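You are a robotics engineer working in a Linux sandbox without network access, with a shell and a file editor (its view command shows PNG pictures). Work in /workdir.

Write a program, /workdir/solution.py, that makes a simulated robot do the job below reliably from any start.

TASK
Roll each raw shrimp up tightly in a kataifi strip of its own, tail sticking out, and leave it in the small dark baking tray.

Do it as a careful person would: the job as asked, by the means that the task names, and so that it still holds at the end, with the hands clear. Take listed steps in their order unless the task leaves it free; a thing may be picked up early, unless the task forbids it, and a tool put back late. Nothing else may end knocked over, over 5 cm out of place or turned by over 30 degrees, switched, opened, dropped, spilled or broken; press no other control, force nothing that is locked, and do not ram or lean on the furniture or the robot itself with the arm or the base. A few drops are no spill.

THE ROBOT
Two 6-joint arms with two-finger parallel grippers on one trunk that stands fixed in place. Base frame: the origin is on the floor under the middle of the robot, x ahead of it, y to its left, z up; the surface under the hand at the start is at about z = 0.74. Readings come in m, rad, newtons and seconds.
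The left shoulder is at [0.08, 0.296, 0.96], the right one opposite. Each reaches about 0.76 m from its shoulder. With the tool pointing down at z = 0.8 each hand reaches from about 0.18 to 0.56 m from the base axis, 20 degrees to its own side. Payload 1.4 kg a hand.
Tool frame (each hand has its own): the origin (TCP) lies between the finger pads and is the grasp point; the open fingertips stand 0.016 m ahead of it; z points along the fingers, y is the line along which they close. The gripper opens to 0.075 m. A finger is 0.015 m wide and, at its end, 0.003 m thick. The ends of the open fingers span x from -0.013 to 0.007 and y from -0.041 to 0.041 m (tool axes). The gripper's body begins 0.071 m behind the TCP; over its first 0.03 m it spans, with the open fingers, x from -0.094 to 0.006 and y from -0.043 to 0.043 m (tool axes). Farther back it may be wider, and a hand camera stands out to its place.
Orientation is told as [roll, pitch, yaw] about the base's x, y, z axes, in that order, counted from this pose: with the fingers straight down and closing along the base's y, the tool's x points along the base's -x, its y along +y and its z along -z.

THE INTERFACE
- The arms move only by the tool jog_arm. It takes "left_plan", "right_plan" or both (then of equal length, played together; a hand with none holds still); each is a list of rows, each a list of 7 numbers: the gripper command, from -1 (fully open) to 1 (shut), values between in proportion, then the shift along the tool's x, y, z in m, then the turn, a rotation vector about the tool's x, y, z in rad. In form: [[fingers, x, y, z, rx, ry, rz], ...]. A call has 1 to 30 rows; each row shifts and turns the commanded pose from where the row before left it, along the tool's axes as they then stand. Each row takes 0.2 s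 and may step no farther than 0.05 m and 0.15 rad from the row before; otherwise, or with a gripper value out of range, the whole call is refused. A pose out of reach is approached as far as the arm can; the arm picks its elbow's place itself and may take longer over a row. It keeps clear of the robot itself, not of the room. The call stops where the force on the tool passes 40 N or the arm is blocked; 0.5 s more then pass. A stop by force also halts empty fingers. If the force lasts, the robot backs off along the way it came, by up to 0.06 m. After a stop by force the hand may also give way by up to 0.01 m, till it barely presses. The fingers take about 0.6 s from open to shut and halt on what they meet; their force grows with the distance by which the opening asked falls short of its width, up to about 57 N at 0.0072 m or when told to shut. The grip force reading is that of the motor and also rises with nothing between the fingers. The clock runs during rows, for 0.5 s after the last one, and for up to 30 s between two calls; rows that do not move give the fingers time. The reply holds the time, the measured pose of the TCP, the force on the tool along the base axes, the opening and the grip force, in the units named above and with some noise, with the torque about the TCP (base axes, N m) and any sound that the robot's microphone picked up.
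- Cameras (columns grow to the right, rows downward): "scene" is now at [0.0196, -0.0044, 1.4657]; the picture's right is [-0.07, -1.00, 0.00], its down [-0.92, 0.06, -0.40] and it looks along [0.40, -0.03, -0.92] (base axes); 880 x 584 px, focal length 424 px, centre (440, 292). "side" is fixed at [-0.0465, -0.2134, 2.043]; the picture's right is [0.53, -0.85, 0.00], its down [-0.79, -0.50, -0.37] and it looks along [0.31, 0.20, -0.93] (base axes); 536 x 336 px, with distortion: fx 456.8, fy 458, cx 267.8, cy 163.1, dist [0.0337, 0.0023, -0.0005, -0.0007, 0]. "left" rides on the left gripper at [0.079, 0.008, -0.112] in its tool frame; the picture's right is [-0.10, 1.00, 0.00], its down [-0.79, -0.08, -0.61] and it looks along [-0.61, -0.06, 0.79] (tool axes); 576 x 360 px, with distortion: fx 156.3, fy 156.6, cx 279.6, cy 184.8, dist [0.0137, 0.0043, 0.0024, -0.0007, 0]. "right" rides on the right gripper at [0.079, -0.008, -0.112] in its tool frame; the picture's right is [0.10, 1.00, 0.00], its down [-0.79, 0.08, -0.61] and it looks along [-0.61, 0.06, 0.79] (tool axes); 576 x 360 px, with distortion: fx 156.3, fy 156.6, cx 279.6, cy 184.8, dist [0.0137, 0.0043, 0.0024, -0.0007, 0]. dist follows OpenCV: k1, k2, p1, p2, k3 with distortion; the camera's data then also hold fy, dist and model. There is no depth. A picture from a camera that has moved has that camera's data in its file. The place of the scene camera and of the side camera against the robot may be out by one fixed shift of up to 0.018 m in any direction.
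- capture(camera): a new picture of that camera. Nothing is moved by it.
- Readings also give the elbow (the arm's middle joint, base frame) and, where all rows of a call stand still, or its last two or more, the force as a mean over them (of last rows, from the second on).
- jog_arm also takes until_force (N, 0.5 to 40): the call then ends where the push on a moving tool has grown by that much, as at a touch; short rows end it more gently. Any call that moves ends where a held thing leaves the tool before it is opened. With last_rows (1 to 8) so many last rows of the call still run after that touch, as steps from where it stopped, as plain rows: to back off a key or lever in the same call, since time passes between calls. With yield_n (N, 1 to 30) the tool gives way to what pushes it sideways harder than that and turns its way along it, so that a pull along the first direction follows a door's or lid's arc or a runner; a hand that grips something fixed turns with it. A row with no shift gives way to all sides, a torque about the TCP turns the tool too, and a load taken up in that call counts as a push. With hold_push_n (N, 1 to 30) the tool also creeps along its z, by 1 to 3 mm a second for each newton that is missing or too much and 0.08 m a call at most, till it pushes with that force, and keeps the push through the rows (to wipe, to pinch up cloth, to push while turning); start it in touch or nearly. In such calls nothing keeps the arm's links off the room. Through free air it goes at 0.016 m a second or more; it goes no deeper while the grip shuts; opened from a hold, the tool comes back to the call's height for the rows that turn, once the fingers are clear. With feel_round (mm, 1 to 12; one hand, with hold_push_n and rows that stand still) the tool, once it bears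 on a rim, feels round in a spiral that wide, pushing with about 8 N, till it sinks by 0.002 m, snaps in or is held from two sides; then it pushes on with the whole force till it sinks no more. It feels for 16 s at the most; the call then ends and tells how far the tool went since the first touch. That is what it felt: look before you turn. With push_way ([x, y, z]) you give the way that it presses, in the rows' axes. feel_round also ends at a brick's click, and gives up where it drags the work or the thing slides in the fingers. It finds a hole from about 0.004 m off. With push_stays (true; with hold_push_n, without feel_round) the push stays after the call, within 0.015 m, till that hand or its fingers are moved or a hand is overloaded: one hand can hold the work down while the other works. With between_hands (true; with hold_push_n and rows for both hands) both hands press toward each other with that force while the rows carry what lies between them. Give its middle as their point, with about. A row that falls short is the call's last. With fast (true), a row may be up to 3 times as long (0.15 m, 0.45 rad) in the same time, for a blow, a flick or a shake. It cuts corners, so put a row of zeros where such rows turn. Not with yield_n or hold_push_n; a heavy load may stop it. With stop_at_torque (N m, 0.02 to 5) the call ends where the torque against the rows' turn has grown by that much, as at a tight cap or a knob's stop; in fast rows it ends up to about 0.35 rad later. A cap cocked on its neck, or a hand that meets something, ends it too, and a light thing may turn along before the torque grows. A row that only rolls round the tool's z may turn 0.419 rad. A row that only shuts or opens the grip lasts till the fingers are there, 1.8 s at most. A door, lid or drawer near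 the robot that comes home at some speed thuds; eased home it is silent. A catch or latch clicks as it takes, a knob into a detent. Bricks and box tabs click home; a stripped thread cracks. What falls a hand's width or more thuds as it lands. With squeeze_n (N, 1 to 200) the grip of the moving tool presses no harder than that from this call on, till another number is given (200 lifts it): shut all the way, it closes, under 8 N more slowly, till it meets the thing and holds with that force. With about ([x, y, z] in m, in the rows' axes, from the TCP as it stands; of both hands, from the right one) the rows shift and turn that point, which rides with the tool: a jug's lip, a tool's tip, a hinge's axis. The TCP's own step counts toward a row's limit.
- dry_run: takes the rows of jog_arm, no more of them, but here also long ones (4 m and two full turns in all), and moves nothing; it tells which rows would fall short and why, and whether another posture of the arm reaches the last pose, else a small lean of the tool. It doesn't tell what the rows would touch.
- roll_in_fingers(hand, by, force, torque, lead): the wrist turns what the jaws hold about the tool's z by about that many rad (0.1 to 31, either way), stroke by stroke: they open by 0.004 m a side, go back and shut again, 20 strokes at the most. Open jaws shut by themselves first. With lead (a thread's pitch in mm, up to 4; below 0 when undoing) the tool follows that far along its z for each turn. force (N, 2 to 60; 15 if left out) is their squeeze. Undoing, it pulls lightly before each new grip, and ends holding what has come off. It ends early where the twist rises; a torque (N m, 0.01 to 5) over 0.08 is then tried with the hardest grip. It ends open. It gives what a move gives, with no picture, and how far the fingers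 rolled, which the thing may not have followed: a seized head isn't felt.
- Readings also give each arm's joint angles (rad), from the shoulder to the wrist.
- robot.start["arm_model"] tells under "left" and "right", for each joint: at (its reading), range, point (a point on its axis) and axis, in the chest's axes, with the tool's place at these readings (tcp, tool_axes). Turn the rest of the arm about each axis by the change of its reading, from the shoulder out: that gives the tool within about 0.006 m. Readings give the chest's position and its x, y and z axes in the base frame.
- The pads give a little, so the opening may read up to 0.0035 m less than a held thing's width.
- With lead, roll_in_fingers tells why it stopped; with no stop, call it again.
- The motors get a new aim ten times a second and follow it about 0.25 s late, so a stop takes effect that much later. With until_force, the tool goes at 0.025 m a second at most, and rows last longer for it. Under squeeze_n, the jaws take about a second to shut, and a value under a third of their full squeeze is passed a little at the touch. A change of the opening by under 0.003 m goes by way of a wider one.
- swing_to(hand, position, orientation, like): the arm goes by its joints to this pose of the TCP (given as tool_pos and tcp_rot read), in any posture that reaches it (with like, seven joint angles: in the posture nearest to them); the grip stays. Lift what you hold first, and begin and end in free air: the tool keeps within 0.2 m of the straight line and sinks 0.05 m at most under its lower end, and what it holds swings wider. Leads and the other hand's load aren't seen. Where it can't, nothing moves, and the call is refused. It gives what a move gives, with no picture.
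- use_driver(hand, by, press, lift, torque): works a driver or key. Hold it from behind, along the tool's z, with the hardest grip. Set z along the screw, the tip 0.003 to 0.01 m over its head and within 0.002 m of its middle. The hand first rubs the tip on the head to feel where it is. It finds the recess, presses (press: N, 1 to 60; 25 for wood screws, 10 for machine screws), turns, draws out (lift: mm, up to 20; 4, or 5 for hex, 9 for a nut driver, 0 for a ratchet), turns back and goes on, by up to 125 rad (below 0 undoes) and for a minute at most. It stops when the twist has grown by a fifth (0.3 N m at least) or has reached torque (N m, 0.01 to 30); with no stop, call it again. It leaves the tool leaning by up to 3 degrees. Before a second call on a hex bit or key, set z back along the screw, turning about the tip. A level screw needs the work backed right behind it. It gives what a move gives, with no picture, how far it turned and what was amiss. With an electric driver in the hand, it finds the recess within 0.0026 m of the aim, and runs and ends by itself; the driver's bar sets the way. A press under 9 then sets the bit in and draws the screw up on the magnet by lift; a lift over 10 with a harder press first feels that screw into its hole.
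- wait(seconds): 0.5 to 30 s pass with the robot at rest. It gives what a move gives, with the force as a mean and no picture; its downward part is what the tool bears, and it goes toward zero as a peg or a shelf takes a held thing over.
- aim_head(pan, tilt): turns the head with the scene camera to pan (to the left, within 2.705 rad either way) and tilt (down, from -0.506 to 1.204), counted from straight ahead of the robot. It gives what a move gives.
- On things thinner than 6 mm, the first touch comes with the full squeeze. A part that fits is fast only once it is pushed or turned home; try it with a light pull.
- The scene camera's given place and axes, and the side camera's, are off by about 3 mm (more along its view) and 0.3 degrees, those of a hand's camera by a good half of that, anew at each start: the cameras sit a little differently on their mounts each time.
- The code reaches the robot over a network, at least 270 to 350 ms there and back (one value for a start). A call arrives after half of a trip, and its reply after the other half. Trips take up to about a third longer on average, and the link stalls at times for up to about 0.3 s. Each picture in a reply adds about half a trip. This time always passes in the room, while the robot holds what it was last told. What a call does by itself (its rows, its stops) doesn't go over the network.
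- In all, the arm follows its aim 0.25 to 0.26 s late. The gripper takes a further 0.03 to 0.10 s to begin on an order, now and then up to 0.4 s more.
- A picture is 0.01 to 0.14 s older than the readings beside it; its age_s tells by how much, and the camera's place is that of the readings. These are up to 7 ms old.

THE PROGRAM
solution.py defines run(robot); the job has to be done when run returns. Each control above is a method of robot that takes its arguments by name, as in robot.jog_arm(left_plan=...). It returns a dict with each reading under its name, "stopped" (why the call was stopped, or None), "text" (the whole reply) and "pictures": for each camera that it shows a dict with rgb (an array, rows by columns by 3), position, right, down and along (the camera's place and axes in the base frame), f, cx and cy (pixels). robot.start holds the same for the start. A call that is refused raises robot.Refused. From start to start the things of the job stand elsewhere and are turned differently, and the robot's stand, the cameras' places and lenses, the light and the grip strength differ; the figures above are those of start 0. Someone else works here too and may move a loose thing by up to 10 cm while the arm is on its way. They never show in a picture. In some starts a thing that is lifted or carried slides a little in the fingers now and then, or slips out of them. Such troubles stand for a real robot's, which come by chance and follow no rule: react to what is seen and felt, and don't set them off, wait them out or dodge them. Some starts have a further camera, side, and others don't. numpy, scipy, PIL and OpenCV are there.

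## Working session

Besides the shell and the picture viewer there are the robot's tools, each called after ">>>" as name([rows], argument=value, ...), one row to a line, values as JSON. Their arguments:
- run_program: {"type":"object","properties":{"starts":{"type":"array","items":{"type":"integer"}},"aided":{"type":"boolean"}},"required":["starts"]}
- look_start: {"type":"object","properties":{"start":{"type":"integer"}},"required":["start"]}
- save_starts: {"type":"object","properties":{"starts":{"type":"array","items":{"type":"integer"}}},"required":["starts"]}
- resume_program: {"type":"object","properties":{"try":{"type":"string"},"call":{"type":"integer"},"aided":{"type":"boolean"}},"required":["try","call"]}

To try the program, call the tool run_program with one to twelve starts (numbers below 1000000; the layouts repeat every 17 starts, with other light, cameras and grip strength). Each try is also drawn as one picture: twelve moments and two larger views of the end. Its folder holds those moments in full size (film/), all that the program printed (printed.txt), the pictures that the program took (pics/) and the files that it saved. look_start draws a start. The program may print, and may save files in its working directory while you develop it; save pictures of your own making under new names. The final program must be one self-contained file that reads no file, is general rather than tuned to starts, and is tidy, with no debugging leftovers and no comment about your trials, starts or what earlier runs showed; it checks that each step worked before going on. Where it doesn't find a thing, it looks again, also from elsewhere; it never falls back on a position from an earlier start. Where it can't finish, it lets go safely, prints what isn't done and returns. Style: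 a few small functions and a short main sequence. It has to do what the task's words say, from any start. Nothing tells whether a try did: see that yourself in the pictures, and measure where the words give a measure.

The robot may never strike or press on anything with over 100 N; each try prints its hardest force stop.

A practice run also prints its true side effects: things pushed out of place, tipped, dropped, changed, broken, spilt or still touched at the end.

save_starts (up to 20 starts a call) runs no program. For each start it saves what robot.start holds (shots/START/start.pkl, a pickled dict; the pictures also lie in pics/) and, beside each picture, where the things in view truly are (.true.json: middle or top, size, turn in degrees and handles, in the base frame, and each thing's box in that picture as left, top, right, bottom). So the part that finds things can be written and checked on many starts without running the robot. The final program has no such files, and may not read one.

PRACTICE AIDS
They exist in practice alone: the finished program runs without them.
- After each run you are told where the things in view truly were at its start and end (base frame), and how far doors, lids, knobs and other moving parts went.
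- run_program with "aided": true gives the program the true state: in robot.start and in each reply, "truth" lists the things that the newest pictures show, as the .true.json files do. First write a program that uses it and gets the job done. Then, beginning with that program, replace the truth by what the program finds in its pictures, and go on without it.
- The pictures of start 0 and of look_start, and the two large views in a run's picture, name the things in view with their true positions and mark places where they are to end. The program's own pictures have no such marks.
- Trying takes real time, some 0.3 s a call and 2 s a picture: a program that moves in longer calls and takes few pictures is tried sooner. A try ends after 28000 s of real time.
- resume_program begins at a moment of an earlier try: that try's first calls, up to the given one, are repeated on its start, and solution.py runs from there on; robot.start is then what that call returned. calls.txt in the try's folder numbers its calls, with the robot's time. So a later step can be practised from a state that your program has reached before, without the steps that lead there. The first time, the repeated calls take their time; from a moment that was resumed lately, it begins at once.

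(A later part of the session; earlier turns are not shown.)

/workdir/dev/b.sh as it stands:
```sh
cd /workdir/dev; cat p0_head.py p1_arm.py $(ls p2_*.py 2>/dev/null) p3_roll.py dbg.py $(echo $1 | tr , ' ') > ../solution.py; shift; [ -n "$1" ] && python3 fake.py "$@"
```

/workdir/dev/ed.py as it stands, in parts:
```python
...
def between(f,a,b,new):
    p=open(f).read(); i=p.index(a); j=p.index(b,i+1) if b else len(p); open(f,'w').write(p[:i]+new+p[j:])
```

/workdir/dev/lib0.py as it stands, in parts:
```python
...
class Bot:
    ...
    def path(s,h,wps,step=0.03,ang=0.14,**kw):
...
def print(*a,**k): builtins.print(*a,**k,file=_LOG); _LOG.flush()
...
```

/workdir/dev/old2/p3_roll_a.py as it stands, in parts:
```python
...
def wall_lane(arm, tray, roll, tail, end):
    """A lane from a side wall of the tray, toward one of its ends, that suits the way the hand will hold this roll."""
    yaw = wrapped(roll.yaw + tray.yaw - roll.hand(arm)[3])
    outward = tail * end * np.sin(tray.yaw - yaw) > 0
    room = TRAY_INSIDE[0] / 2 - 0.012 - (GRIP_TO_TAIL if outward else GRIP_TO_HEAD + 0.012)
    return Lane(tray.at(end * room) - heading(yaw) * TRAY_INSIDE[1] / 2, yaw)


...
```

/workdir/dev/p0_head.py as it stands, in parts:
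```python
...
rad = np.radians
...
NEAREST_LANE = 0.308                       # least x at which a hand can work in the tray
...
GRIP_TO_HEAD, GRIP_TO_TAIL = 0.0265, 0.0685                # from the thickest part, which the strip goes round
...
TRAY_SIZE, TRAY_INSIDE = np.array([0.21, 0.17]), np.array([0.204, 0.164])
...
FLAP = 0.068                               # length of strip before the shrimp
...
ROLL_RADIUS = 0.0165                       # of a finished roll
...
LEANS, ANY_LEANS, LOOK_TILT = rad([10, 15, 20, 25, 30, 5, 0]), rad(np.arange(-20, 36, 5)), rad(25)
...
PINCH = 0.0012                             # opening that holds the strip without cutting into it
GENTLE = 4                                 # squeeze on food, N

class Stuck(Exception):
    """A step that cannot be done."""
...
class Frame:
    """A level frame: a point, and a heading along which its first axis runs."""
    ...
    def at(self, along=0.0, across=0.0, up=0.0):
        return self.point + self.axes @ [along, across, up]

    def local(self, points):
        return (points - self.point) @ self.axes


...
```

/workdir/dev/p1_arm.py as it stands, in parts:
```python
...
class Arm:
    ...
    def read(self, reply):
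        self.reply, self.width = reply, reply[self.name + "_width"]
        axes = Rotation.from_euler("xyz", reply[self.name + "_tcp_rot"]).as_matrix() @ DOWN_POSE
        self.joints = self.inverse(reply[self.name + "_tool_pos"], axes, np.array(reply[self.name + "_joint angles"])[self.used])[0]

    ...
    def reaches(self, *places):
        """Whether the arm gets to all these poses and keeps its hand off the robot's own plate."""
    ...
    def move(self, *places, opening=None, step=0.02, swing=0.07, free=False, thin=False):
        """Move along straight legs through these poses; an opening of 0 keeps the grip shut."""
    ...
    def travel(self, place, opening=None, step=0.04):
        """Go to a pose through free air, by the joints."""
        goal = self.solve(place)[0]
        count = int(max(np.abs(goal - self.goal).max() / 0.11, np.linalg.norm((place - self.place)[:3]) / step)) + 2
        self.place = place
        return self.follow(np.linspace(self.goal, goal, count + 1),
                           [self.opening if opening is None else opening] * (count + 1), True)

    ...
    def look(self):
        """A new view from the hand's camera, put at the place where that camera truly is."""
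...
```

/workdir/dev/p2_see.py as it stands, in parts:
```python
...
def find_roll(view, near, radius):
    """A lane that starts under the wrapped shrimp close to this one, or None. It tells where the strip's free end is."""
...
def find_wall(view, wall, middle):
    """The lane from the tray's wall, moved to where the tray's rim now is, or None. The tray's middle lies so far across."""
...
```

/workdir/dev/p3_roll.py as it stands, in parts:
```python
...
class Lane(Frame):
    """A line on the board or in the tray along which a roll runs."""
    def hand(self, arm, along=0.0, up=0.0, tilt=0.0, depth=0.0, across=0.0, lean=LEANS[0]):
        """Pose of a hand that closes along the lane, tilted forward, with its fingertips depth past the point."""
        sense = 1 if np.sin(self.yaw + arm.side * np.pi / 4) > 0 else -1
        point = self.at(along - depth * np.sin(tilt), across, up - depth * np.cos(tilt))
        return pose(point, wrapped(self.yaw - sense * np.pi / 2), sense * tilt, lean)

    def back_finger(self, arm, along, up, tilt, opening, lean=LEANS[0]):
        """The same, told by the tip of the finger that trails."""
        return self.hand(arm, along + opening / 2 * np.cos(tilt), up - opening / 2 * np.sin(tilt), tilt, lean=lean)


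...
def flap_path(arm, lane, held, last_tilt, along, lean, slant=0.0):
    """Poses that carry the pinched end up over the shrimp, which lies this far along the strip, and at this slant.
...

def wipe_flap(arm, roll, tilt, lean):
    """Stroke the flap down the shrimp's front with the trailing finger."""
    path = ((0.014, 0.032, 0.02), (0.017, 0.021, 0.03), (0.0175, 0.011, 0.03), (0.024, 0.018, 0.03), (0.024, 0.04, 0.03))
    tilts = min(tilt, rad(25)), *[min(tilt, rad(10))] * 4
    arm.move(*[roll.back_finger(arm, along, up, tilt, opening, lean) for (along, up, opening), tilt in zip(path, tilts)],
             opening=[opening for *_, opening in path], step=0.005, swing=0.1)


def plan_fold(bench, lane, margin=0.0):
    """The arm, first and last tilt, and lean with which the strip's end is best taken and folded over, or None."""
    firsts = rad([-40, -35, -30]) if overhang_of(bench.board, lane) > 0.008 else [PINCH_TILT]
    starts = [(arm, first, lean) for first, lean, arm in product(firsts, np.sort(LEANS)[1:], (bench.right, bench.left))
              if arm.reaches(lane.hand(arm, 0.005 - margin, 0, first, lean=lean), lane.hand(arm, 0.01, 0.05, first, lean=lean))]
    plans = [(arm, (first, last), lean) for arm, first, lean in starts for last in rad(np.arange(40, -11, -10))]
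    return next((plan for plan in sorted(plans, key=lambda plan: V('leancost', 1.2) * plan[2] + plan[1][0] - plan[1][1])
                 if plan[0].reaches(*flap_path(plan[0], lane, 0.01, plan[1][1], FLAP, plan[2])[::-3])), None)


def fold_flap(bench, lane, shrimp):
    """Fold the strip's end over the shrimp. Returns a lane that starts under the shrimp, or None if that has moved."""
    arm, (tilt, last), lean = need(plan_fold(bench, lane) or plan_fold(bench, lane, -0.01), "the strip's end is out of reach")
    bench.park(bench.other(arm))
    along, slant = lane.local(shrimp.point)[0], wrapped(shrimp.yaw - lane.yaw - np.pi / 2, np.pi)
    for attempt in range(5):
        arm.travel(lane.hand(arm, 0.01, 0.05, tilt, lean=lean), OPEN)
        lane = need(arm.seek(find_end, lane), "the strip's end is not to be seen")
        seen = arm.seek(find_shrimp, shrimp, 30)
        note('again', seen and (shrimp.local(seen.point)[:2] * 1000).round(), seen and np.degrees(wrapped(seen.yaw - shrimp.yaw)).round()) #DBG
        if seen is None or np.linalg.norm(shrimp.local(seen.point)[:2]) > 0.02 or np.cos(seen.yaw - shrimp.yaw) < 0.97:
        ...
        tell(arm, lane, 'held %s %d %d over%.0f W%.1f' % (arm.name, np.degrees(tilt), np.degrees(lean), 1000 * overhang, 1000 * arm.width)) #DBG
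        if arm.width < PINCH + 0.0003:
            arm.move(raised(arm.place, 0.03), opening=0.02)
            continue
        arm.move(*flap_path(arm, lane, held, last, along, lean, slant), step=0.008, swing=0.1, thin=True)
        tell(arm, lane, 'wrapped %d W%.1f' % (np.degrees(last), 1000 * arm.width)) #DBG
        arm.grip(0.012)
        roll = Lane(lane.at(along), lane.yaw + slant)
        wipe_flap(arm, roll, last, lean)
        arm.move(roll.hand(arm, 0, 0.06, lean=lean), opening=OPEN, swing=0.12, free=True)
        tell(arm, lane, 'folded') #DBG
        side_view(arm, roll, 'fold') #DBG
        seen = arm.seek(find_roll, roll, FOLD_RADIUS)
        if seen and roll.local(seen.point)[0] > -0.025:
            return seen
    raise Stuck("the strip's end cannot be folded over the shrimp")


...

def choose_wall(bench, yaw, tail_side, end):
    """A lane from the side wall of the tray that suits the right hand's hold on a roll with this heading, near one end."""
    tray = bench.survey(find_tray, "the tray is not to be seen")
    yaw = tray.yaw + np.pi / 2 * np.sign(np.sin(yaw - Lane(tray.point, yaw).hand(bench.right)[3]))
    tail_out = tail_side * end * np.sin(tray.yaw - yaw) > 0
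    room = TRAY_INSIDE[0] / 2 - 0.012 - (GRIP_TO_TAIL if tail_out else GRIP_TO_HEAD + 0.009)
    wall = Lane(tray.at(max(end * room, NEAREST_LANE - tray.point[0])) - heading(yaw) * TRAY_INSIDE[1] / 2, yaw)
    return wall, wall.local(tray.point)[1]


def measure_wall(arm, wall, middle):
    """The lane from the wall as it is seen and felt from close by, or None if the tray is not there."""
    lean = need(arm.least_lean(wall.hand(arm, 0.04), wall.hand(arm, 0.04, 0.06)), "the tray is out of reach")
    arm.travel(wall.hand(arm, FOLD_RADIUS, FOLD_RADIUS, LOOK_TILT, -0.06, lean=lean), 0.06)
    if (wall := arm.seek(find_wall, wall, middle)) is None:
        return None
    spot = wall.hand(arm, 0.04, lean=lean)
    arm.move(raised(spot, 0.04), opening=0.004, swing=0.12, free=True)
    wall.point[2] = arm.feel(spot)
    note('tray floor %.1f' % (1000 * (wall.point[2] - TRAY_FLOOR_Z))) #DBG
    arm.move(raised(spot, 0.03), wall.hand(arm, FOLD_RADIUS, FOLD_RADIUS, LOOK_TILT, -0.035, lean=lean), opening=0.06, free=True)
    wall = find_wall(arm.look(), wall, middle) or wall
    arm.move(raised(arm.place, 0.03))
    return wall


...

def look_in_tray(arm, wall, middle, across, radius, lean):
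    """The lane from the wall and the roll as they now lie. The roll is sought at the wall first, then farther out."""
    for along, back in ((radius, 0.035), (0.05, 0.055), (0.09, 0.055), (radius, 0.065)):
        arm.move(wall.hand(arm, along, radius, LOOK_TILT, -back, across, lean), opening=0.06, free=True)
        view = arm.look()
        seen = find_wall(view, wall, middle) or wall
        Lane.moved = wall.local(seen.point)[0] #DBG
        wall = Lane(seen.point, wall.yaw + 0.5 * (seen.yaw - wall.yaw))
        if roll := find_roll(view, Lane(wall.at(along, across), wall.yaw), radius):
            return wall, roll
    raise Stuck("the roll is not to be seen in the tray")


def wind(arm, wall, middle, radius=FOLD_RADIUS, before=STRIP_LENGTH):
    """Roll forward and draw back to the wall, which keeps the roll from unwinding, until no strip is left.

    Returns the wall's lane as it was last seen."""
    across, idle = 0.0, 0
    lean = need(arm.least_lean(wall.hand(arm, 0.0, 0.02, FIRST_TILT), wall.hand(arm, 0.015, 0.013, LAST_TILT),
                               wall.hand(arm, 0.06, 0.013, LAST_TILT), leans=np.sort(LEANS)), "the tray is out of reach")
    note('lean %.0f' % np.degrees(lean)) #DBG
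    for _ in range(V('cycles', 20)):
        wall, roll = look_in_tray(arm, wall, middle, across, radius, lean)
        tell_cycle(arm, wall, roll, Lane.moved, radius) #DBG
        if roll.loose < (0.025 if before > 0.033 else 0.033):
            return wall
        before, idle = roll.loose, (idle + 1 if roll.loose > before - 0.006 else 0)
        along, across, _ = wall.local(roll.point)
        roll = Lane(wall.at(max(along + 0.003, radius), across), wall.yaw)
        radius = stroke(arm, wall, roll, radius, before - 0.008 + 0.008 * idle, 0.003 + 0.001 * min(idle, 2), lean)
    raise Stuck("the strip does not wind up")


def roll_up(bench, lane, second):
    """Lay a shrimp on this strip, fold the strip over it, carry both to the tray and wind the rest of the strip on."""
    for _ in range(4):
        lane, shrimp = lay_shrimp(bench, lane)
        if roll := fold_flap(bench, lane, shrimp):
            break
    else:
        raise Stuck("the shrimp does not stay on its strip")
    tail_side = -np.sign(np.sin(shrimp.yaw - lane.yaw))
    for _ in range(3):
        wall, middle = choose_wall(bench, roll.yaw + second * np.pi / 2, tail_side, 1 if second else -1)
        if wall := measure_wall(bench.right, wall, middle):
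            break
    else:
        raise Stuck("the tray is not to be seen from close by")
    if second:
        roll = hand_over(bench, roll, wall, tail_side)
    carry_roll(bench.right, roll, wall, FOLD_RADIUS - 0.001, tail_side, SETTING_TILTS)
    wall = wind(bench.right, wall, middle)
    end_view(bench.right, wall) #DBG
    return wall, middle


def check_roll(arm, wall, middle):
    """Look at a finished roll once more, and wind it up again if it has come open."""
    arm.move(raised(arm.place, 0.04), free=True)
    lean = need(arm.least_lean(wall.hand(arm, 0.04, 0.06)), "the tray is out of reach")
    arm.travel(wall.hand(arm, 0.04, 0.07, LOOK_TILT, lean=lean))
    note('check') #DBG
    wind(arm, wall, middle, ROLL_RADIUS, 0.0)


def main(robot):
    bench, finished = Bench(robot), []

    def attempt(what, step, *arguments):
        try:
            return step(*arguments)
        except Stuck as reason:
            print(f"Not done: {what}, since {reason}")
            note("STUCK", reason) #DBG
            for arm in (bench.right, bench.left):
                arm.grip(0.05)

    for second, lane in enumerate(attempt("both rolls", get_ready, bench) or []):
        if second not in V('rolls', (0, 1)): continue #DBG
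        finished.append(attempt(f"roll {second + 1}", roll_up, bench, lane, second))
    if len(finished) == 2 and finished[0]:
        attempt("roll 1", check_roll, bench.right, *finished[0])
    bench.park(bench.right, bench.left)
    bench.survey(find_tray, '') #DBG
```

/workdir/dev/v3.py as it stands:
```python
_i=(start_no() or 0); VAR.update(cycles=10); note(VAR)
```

```bash
cd /workdir/dev; cat > /tmp/e.py <<'E'
import sys; sys.path.insert(0,'/workdir/dev'); from ed import *
between('p3_roll.py','def choose_wall(','def measure_wall(','''def wall_lane(tray, yaw, middle):
    """The lane that leaves a side wall of the tray with about this heading and has the tray's middle so far across."""
    yaw = tray.yaw + np.pi / 2 * np.sign(np.sin(yaw - tray.yaw))
    return Lane(Frame(tray.point, yaw).at(-TRAY_INSIDE[1] / 2, -middle), yaw)


def choose_wall(bench, yaw, tail_side, end):
    """A lane from the side wall of the tray that suits the right hand's hold on a roll with this heading, near one end."""
    tray = bench.survey(find_tray, "the tray is not to be seen")
    sense = np.sign(np.sin(yaw - Lane(tray.point, yaw).hand(bench.right)[3]))
    room = TRAY_INSIDE[0] / 2 - 0.012 - (GRIP_TO_TAIL if tail_side * end * sense < 0 else GRIP_TO_HEAD + 0.009)
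    middle = sense * max(end * room, NEAREST_LANE - tray.point[0])
    return wall_lane(tray, sense * np.pi / 2, middle), middle


''')
between('p3_roll.py','def look_in_tray(','def wind(','''def look_in_tray(bench, wall, middle, across, radius, lean):
    """The lane from the wall and the roll as they now lie. The roll is sought at the wall first, then farther out."""
    arm = bench.right
    for _ in range(3):
        for along, back in ((radius, 0.035), (0.05, 0.055), (0.09, 0.055), (radius, 0.065)):
            arm.move(wall.hand(arm, along, radius, LOOK_TILT, -back, across, lean), opening=0.06, free=True)
            view = arm.look()
            if (seen := find_wall(view, wall, middle)) is None:
                continue
            Lane.moved = wall.local(seen.point)[0] #DBG
            wall = Lane(seen.point, wall.yaw + 0.5 * (seen.yaw - wall.yaw))
            if roll := find_roll(view, Lane(wall.at(along, across), wall.yaw), radius):
                return wall, roll
        floor, across = wall.point[2], 0.0
        wall = wall_lane(bench.survey(find_tray, "the tray is not to be seen"), wall.yaw, middle)
        wall.point[2] = floor
        arm.travel(wall.hand(arm, 0.04, 0.07, LOOK_TILT, lean=lean))
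    raise Stuck("the roll is not to be seen in the tray")


''')
sub('p3_roll.py','def wind(arm, wall, middle,','def wind(bench, wall, middle,')
sub('p3_roll.py','    across, idle = 0.0, 0\n','    arm, across, idle = bench.right, 0.0, 0\n')
sub('p3_roll.py','look_in_tray(arm, wall, middle, across, radius, lean)\n        tell','look_in_tray(bench, wall, middle, across, radius, lean)\n        tell')
sub('p3_roll.py','wall = wind(bench.right, wall, middle)','wall = wind(bench, wall, middle)')
sub('p3_roll.py','''def check_roll(arm, wall, middle):
    """Look at a finished roll once more, and wind it up again if it has come open."""
''','''def check_roll(bench, wall, middle):
    """Look at a finished roll once more, and wind it up again if it has come open."""
    arm = bench.right
''')
sub('p3_roll.py','wind(arm, wall, middle, ROLL_RADIUS, 0.0)','wind(bench, wall, middle, ROLL_RADIUS, 0.0)')
sub('p3_roll.py','check_roll, bench.right, *finished[0]','check_roll, bench, *finished[0]')
E
python3 /tmp/e.py; python3 - <<'E'
import numpy as np,os
os.chdir('/tmp/f')
# the new choose_wall must agree with the old one
def build(d):
    g={}; src=''.join(open(f'/workdir/dev/{d}{f}').read() for f in ('p0_head.py','p1_arm.py','p2_see.py','p3_roll.py')); exec('\n'.join(l for l in src.split('\n') if '#DBG' not in l),g); return g
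A,B=build('old6/'),build('')
class Arm: side=-1
for ty in (0.05,-0.1):
 for yaw in (0.1,-0.1,3.1,-3.1,1.6,-1.6,4.7):
  for ts in (1,-1):
   for end in (1,-1):
    r=[]
    for g in (A,B):
        class Bn:
            right=Arm
            def survey(s,*a): return g['Frame']([0.36,-0.3,0.744],ty)
        w,m=g['choose_wall'](Bn(),yaw,ts,end); r.append(np.r_[w.point,w.yaw,m])
    if np.abs(r[0]-r[1]).max()>1e-6: print(ty,yaw,ts,end,r)
print('checked')
E
for s in 1 2; do SEED=$s sh b.sh v3.py,stub.py $(seq 0 16) | cut -c1-250 | sed 's/W20//g; s/over-2..//g; s/wrapped/w/g; s/held/h/g' ; done
```

```text
checked
== 0 time 350 way -1 t48|h R -5 5  |w 40 |c R [-15  0 28 10]|h L -5 5  |w 40 |c L [ -5 -20 -10 10]|c R [-10  0 42 10]  
== 1 time 392 way 1 t50|h R -40 5 over17 |w 10 |c R [-15  0 42 10]|h L -40 5 over16 |w 0 |c L [-15 20 20 10]|c R [-15 -20 42 10]  
== 2 time 394 way 1 t48|h R -40 10 over16 |w 20 |c R [-15 -20 42 10]|h R -40 5 over16 |w 10 |c L [-15  0 20 10]|c R [-15  0 42 15]  
== 3 time 356 way -1 t51|h R -5 5  |w 40 |c R [-15  0 42 10]|h L -5 5  |w 40 |c L [ -5 -20 -10 10]|c R [-10  0 42 10]  
== 4 time 357 way -1 t48|h R -5 5  |w 40 |c R [-5 0 42 10]|h L -5 5  |w 40 |c L [ -5 -35 -10 10]|c R [-5 0 42 10]  
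== 5 time 356 way -1 t51|h R -5 5  |w 40 |c R [-5 0 42 10]|h L -5 5  |w 40 |c L [-10 -35 -10 10]|c R [ -5 -20 42 10]  
== 6 time 387 way 1 t48|h L -40 20 over16 |w 10 |c R [-15  0 42 10]|h L -40 10 over16 |w 20 |c L [-15  0  5 10]|c R [-15  0 42 10]  
== 7 time 390 way 1 t49|h R -40 5 over15 |w 20 |c R [-15 -20 42 10]|h R -40 5 over16 |w 10 |FAR r [10 7 -2] [0 2 2]|c L [-15 20 20 10]|c R [-15  0 42 15]  
== 8 time 370 way 1 t48|h R -40 10 over16 |w 29 |c R [-15  0 42 10]|h R -40 10 over16 |w 20 |c L [ -5  0 -10 10]|c R [-15  0 42 10]  
== 9 time 371 way 1 t49|h R -40 5 over15 |w 20 |c R [-15  0 42 10]|h R -40 10 over16 |w 20 |c L [-15  0 -10 10]|c R [-15  0 42 10]  
== 10 time 360 way -1 t49|h R -5 5  |w 40 |c R [-15  0 42 10]|h R -5 5  |w 40 |c L [-15 -35 -10 10]|c R [-15  0 42 10]  
== 11 time 388 way 1 t50|h R -40 5 over15 |w 20 |c R [-15  0 42 10]|h L -40 14 over15 |w 29 |c L [-15  0  5 10]|c R [-15 -20 42 10]  
== 12 time 357 way 1 t47|h L -29 5 over15 |w 29 |c R [-15  0 42 10]|h L -35 10 over16 |w 40 |c L [-15  0 -10 10]|c R [-15  0 42 10]  
== 13 time 341 way -1 t48|h L -5 5  |w 40 |c R [-5 0 42 15]|h L -5 5  |w 40 |c L [-15 -20 -10 10]|c R [-5 0 42 10]  
== 14 time 358 way -1 t51|h R -5 5  |w 40 |c R [-15  0 42 10]|h L -5 5  |w 40 |c L [-15 -35 -10 10]|c R [-15  0 42 10]  
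== 15 time 372 way 1 t48|h R -40 10 over17 |w 20 |c R [-15  0 42 10]|h L -40 10 over16 |w 20 |c L [-15  0  5 10]|c R [-15 -20 42 15]  
== 16 time 360 way -1 t48|h R -5 5  |w 40 |c R [-15  0 42 10]|h R -5 5  |w 40 |c L [ -5 -20 -10 10]|c R [-15  0 42 10]  
== 0 time 350 way -1 t48|h R -5 5  |w 40 |c R [-15  0 42 10]|h L -5 5  |w 40 |c L [ -5 -35 -10 10]|c R [-5 0 42 10]  
== 1 time 394 way 1 t50|h R -40 10 over17 |w 10 |FAR r [ 1 0 -0] [-0 4 2]|c R [-15  0 42 10]|h L -40 10 over16 |w 10 |c L [-15 20 20 10]|c R [-15 -35 42 10]|FAR r [ 4  2 -12] [ 0 -0 0]  
== 2 time 393 way 1 t48|h R -40 5 over16 |w 29 |c R [-15  0 42 10]|h R -40 5 over16 |w 20 |c L [-15  0  5 10]|c R [-15  0 42 10]|FAR r [-5 2 -4] [-0 -0 -1]  
== 3 time 356 way -1 t51|h R -5 5  |w 40 |c R [-15  0 42 10]|h L -5 5  |w 40 |c L [-15 -20 -10 10]|c R [-10  0 42 10]  
== 4 time 358 way -1 t48|h R -5 5  |w 40 |c R [-5 0 42 10]|h L -5 5  |w 40 |c L [ -5 -20 -10 15]|c R [-5 0 42 10]  
== 5 time 370 way 1 t51|h R -29 5 over15 |w 29 |c R [-15  0 42 10]|h R -40 10 over16 |w 20 |c L [-15  0 -10 10]|FAR l [ 10 -14 -2] [0 3 3]|c R [-15 -20 42 10]  
== 6 time 378 way -1 t48|h R -5 5  |w 40 |c R [-15  0 42 10]|h R -5 5  |w 40 |c L [ -5 -35 -10 15]|c R [-15  0 42 10]  
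== 7 time 386 way 1 t49|h R -40 5 over15 |w 20 |c R [-15  0 42 10]|h L -40 10 over16 |w 20 |c L [-15  0  5 10]|c R [-15 -35 42 10]  
== 8 time 393 way 1 t48|h R -40 5 over16 |w 20 |c R [-15  0 42 10]|h R -40 10 over16 |w 20 |c L [-15  0  5 10]|c R [-15  0 42 10]  
== 9 time 371 way 1 t49|h R -40 5 over15 |w 20 |c R [-15  0 42 10]|h R -40 10 over16 |w 20 |c L [-15  0 -10 10]|c R [-15  0 42 10]  
== 10 time 362 way -1 t51|h R -5 5  |w 40 |c R [-15  0 42 10]|h R -5 5  |w 40 |c L [ -5 -35 -10 10]|c R [-15  0 42 10]  
== 11 time 385 way 1 t50|h R -40 5 over15 |w 29 |c R [-15  0 42 10]|h L -40 10 over15 |w 20 |c L [-15  0  5 10]|c R [-15  0 42 10]  
== 12 time 355 way 1 t47|h L -35 5 over15 |w 29 |c R [-15  0 42 10]|h L -40 10 over16 |w 40 |c L [-15  0 -10 10]|c R [-15  0 42 10]  
== 13 time 341 way -1 t47|h L -5 5  |w 40 |c R [-5 0 42 10]|h L -5 5  |w 40 |c L [-15 -20 -10 10]|c R [-5 0 42 10]  
== 14 time 365 way -1 t51|h R -5 5  |w 40 |c R [-15  0 42 10]|h R -5 5  |w 40 |c L [-15 -35 -10 10]|c R [-15  0 42 10]  
== 15 time 391 way 1 t48|h R -40 10 over17 |w 20 |c R [-15  0 42 10]|h L -40 5 over16 |w 10 |c L [-15  0  5 10]|c R [-15 -20 42 15]|FAR r [-12  3 -11] [-1 -1 -3]  
== 16 time 354 way -1 t48|h R -5 5  |w 40 |c R [-15  0 42 10]|h L -5 5  |w 40 |c L [-15 -20 -10 10]|c R [-10  0 42 10]  
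```

```bash
cd /workdir/dev; cat > /tmp/e.py <<'E'
import sys; sys.path.insert(0,'/workdir/dev'); from ed import *
between('p3_roll.py','def wipe_flap(','def plan_fold(','''def wipe_path(arm, roll, tilt, lean):
    """Poses in which the trailing finger strokes the flap down the shrimp's front, with the openings WIPE_OPENINGS."""
    path = ((0.014, 0.032), (0.017, 0.021), (0.0175, 0.011), (0.024, 0.018), (0.024, 0.04))
    tilts = min(tilt, rad(25)), *[min(tilt, rad(10))] * 4
    return [roll.back_finger(arm, *point, tilt, opening, lean) for point, tilt, opening in zip(path, tilts, WIPE_OPENINGS)]


''')
between('p3_roll.py','    plans = [(arm, (first, last), lean)','def fold_flap(','''    roll = Lane(lane.at(FLAP), lane.yaw)
    plans = [(arm, first, last, lean) for arm, first, lean in starts for last in rad(np.arange(40, -11, -10))]
    return next(((arm, first, last, lean) for arm, first, last, lean in sorted(plans, key=lambda plan: plan[1] - plan[2] + 1.2 * plan[3])
                 if arm.reaches(*flap_path(arm, lane, 0.01, last, FLAP, lean)[::-3], *wipe_path(arm, roll, last, lean)[:3])), None)


''')
sub('p3_roll.py','arm, (tilt, last), lean = need','arm, tilt, last, lean = need')
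sub('p3_roll.py','        wipe_flap(arm, roll, last, lean)\n','        arm.move(*wipe_path(arm, roll, last, lean), opening=WIPE_OPENINGS, step=0.005, swing=0.1)\n')
sub('p0_head.py','GENTLE = 4 ','WIPE_OPENINGS = (0.02, 0.03, 0.03, 0.03, 0.03)\nGENTLE = 4 ')
E
python3 /tmp/e.py; for s in 1 ''; do SEED=$s sh b.sh v3.py,stub.py 1 2 6 7 11 12 15 | cut -c1-250 | sed 's/W20//g; s/over-2..//g; s/wrapped/w/g; s/held/h/g' ; done; sh b.sh v3.py
```

```text
== 1 time 392 way 1 t50|h R -40 5 over17 |w 10 |c R [-15  0 42 10]|h L -40 5 over16 |w 0 |c L [-15 20 20 10]|c R [-15 -20 42 10]  
== 2 time 394 way 1 t48|h R -40 10 over16 |w 20 |c R [-15 -20 42 10]|h R -40 5 over16 |w 10 |c L [-15  0 20 10]|c R [-15  0 42 15]  
== 6 time 387 way 1 t48|h L -40 29 over16 |w 20 |c R [-15  0 42 10]|h L -40 10 over16 |w 20 |c L [-15  0  5 10]|c R [-15  0 42 10]  
== 7 time 390 way 1 t49|h R -40 5 over15 |w 20 |c R [-15 -20 42 10]|h R -40 5 over16 |w 10 |FAR r [10 7 -2] [0 2 2]|c L [-15 20 20 10]|c R [-15  0 42 15]  
== 11 time 388 way 1 t50|h R -40 5 over15 |w 20 |c R [-15  0 42 10]|h L -40 14 over15 |w 29 |c L [-15  0  5 10]|c R [-15 -20 42 10]  
== 12 time 357 way 1 t47|h L -29 5 over15 |w 29 |c R [-15  0 42 10]|h L -35 10 over16 |w 40 |c L [-15  0 -10 10]|c R [-15  0 42 10]  
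== 15 time 371 way 1 t48|h R -40 10 over17 |w 20 |c R [-15  0 42 10]|h L -40 5 over16 |w 10 |c L [-15  0  5 10]|c R [-15 -20 42 15]  
EXC
== 1 time 22 File "<string>", line 1189, in run|File "<string>", line 1162, in main|File "<string>", line 1155, in attempt|File "<string>", line 1242, in get_ready|File "<string>", line 693, in get_ready|File "<string>", line 1288, in calibrate|Value
EXC
== 2 time 21 File "<string>", line 1189, in run|File "<string>", line 1162, in main|File "<string>", line 1155, in attempt|File "<string>", line 1242, in get_ready|File "<string>", line 693, in get_ready|File "<string>", line 1288, in calibrate|Value
EXC
== 6 time 21 File "<string>", line 1189, in run|File "<string>", line 1162, in main|File "<string>", line 1155, in attempt|File "<string>", line 1242, in get_ready|File "<string>", line 693, in get_ready|File "<string>", line 1288, in calibrate|Value
EXC
== 7 time 22 File "<string>", line 1189, in run|File "<string>", line 1162, in main|File "<string>", line 1155, in attempt|File "<string>", line 1242, in get_ready|File "<string>", line 693, in get_ready|File "<string>", line 1288, in calibrate|Value
EXC
== 11 time 20 File "<string>", line 1189, in run|File "<string>", line 1162, in main|File "<string>", line 1155, in attempt|File "<string>", line 1242, in get_ready|File "<string>", line 693, in get_ready|File "<string>", line 1288, in calibrate|Valu
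EXC
== 12 time 21 File "<string>", line 1189, in run|File "<string>", line 1162, in main|File "<string>", line 1155, in attempt|File "<string>", line 1242, in get_ready|File "<string>", line 693, in get_ready|File "<string>", line 1288, in calibrate|Valu
EXC
== 15 time 21 File "<string>", line 1189, in run|File "<string>", line 1162, in main|File "<string>", line 1155, in attempt|File "<string>", line 1242, in get_ready|File "<string>", line 693, in get_ready|File "<string>", line 1288, in calibrate|Valu
```

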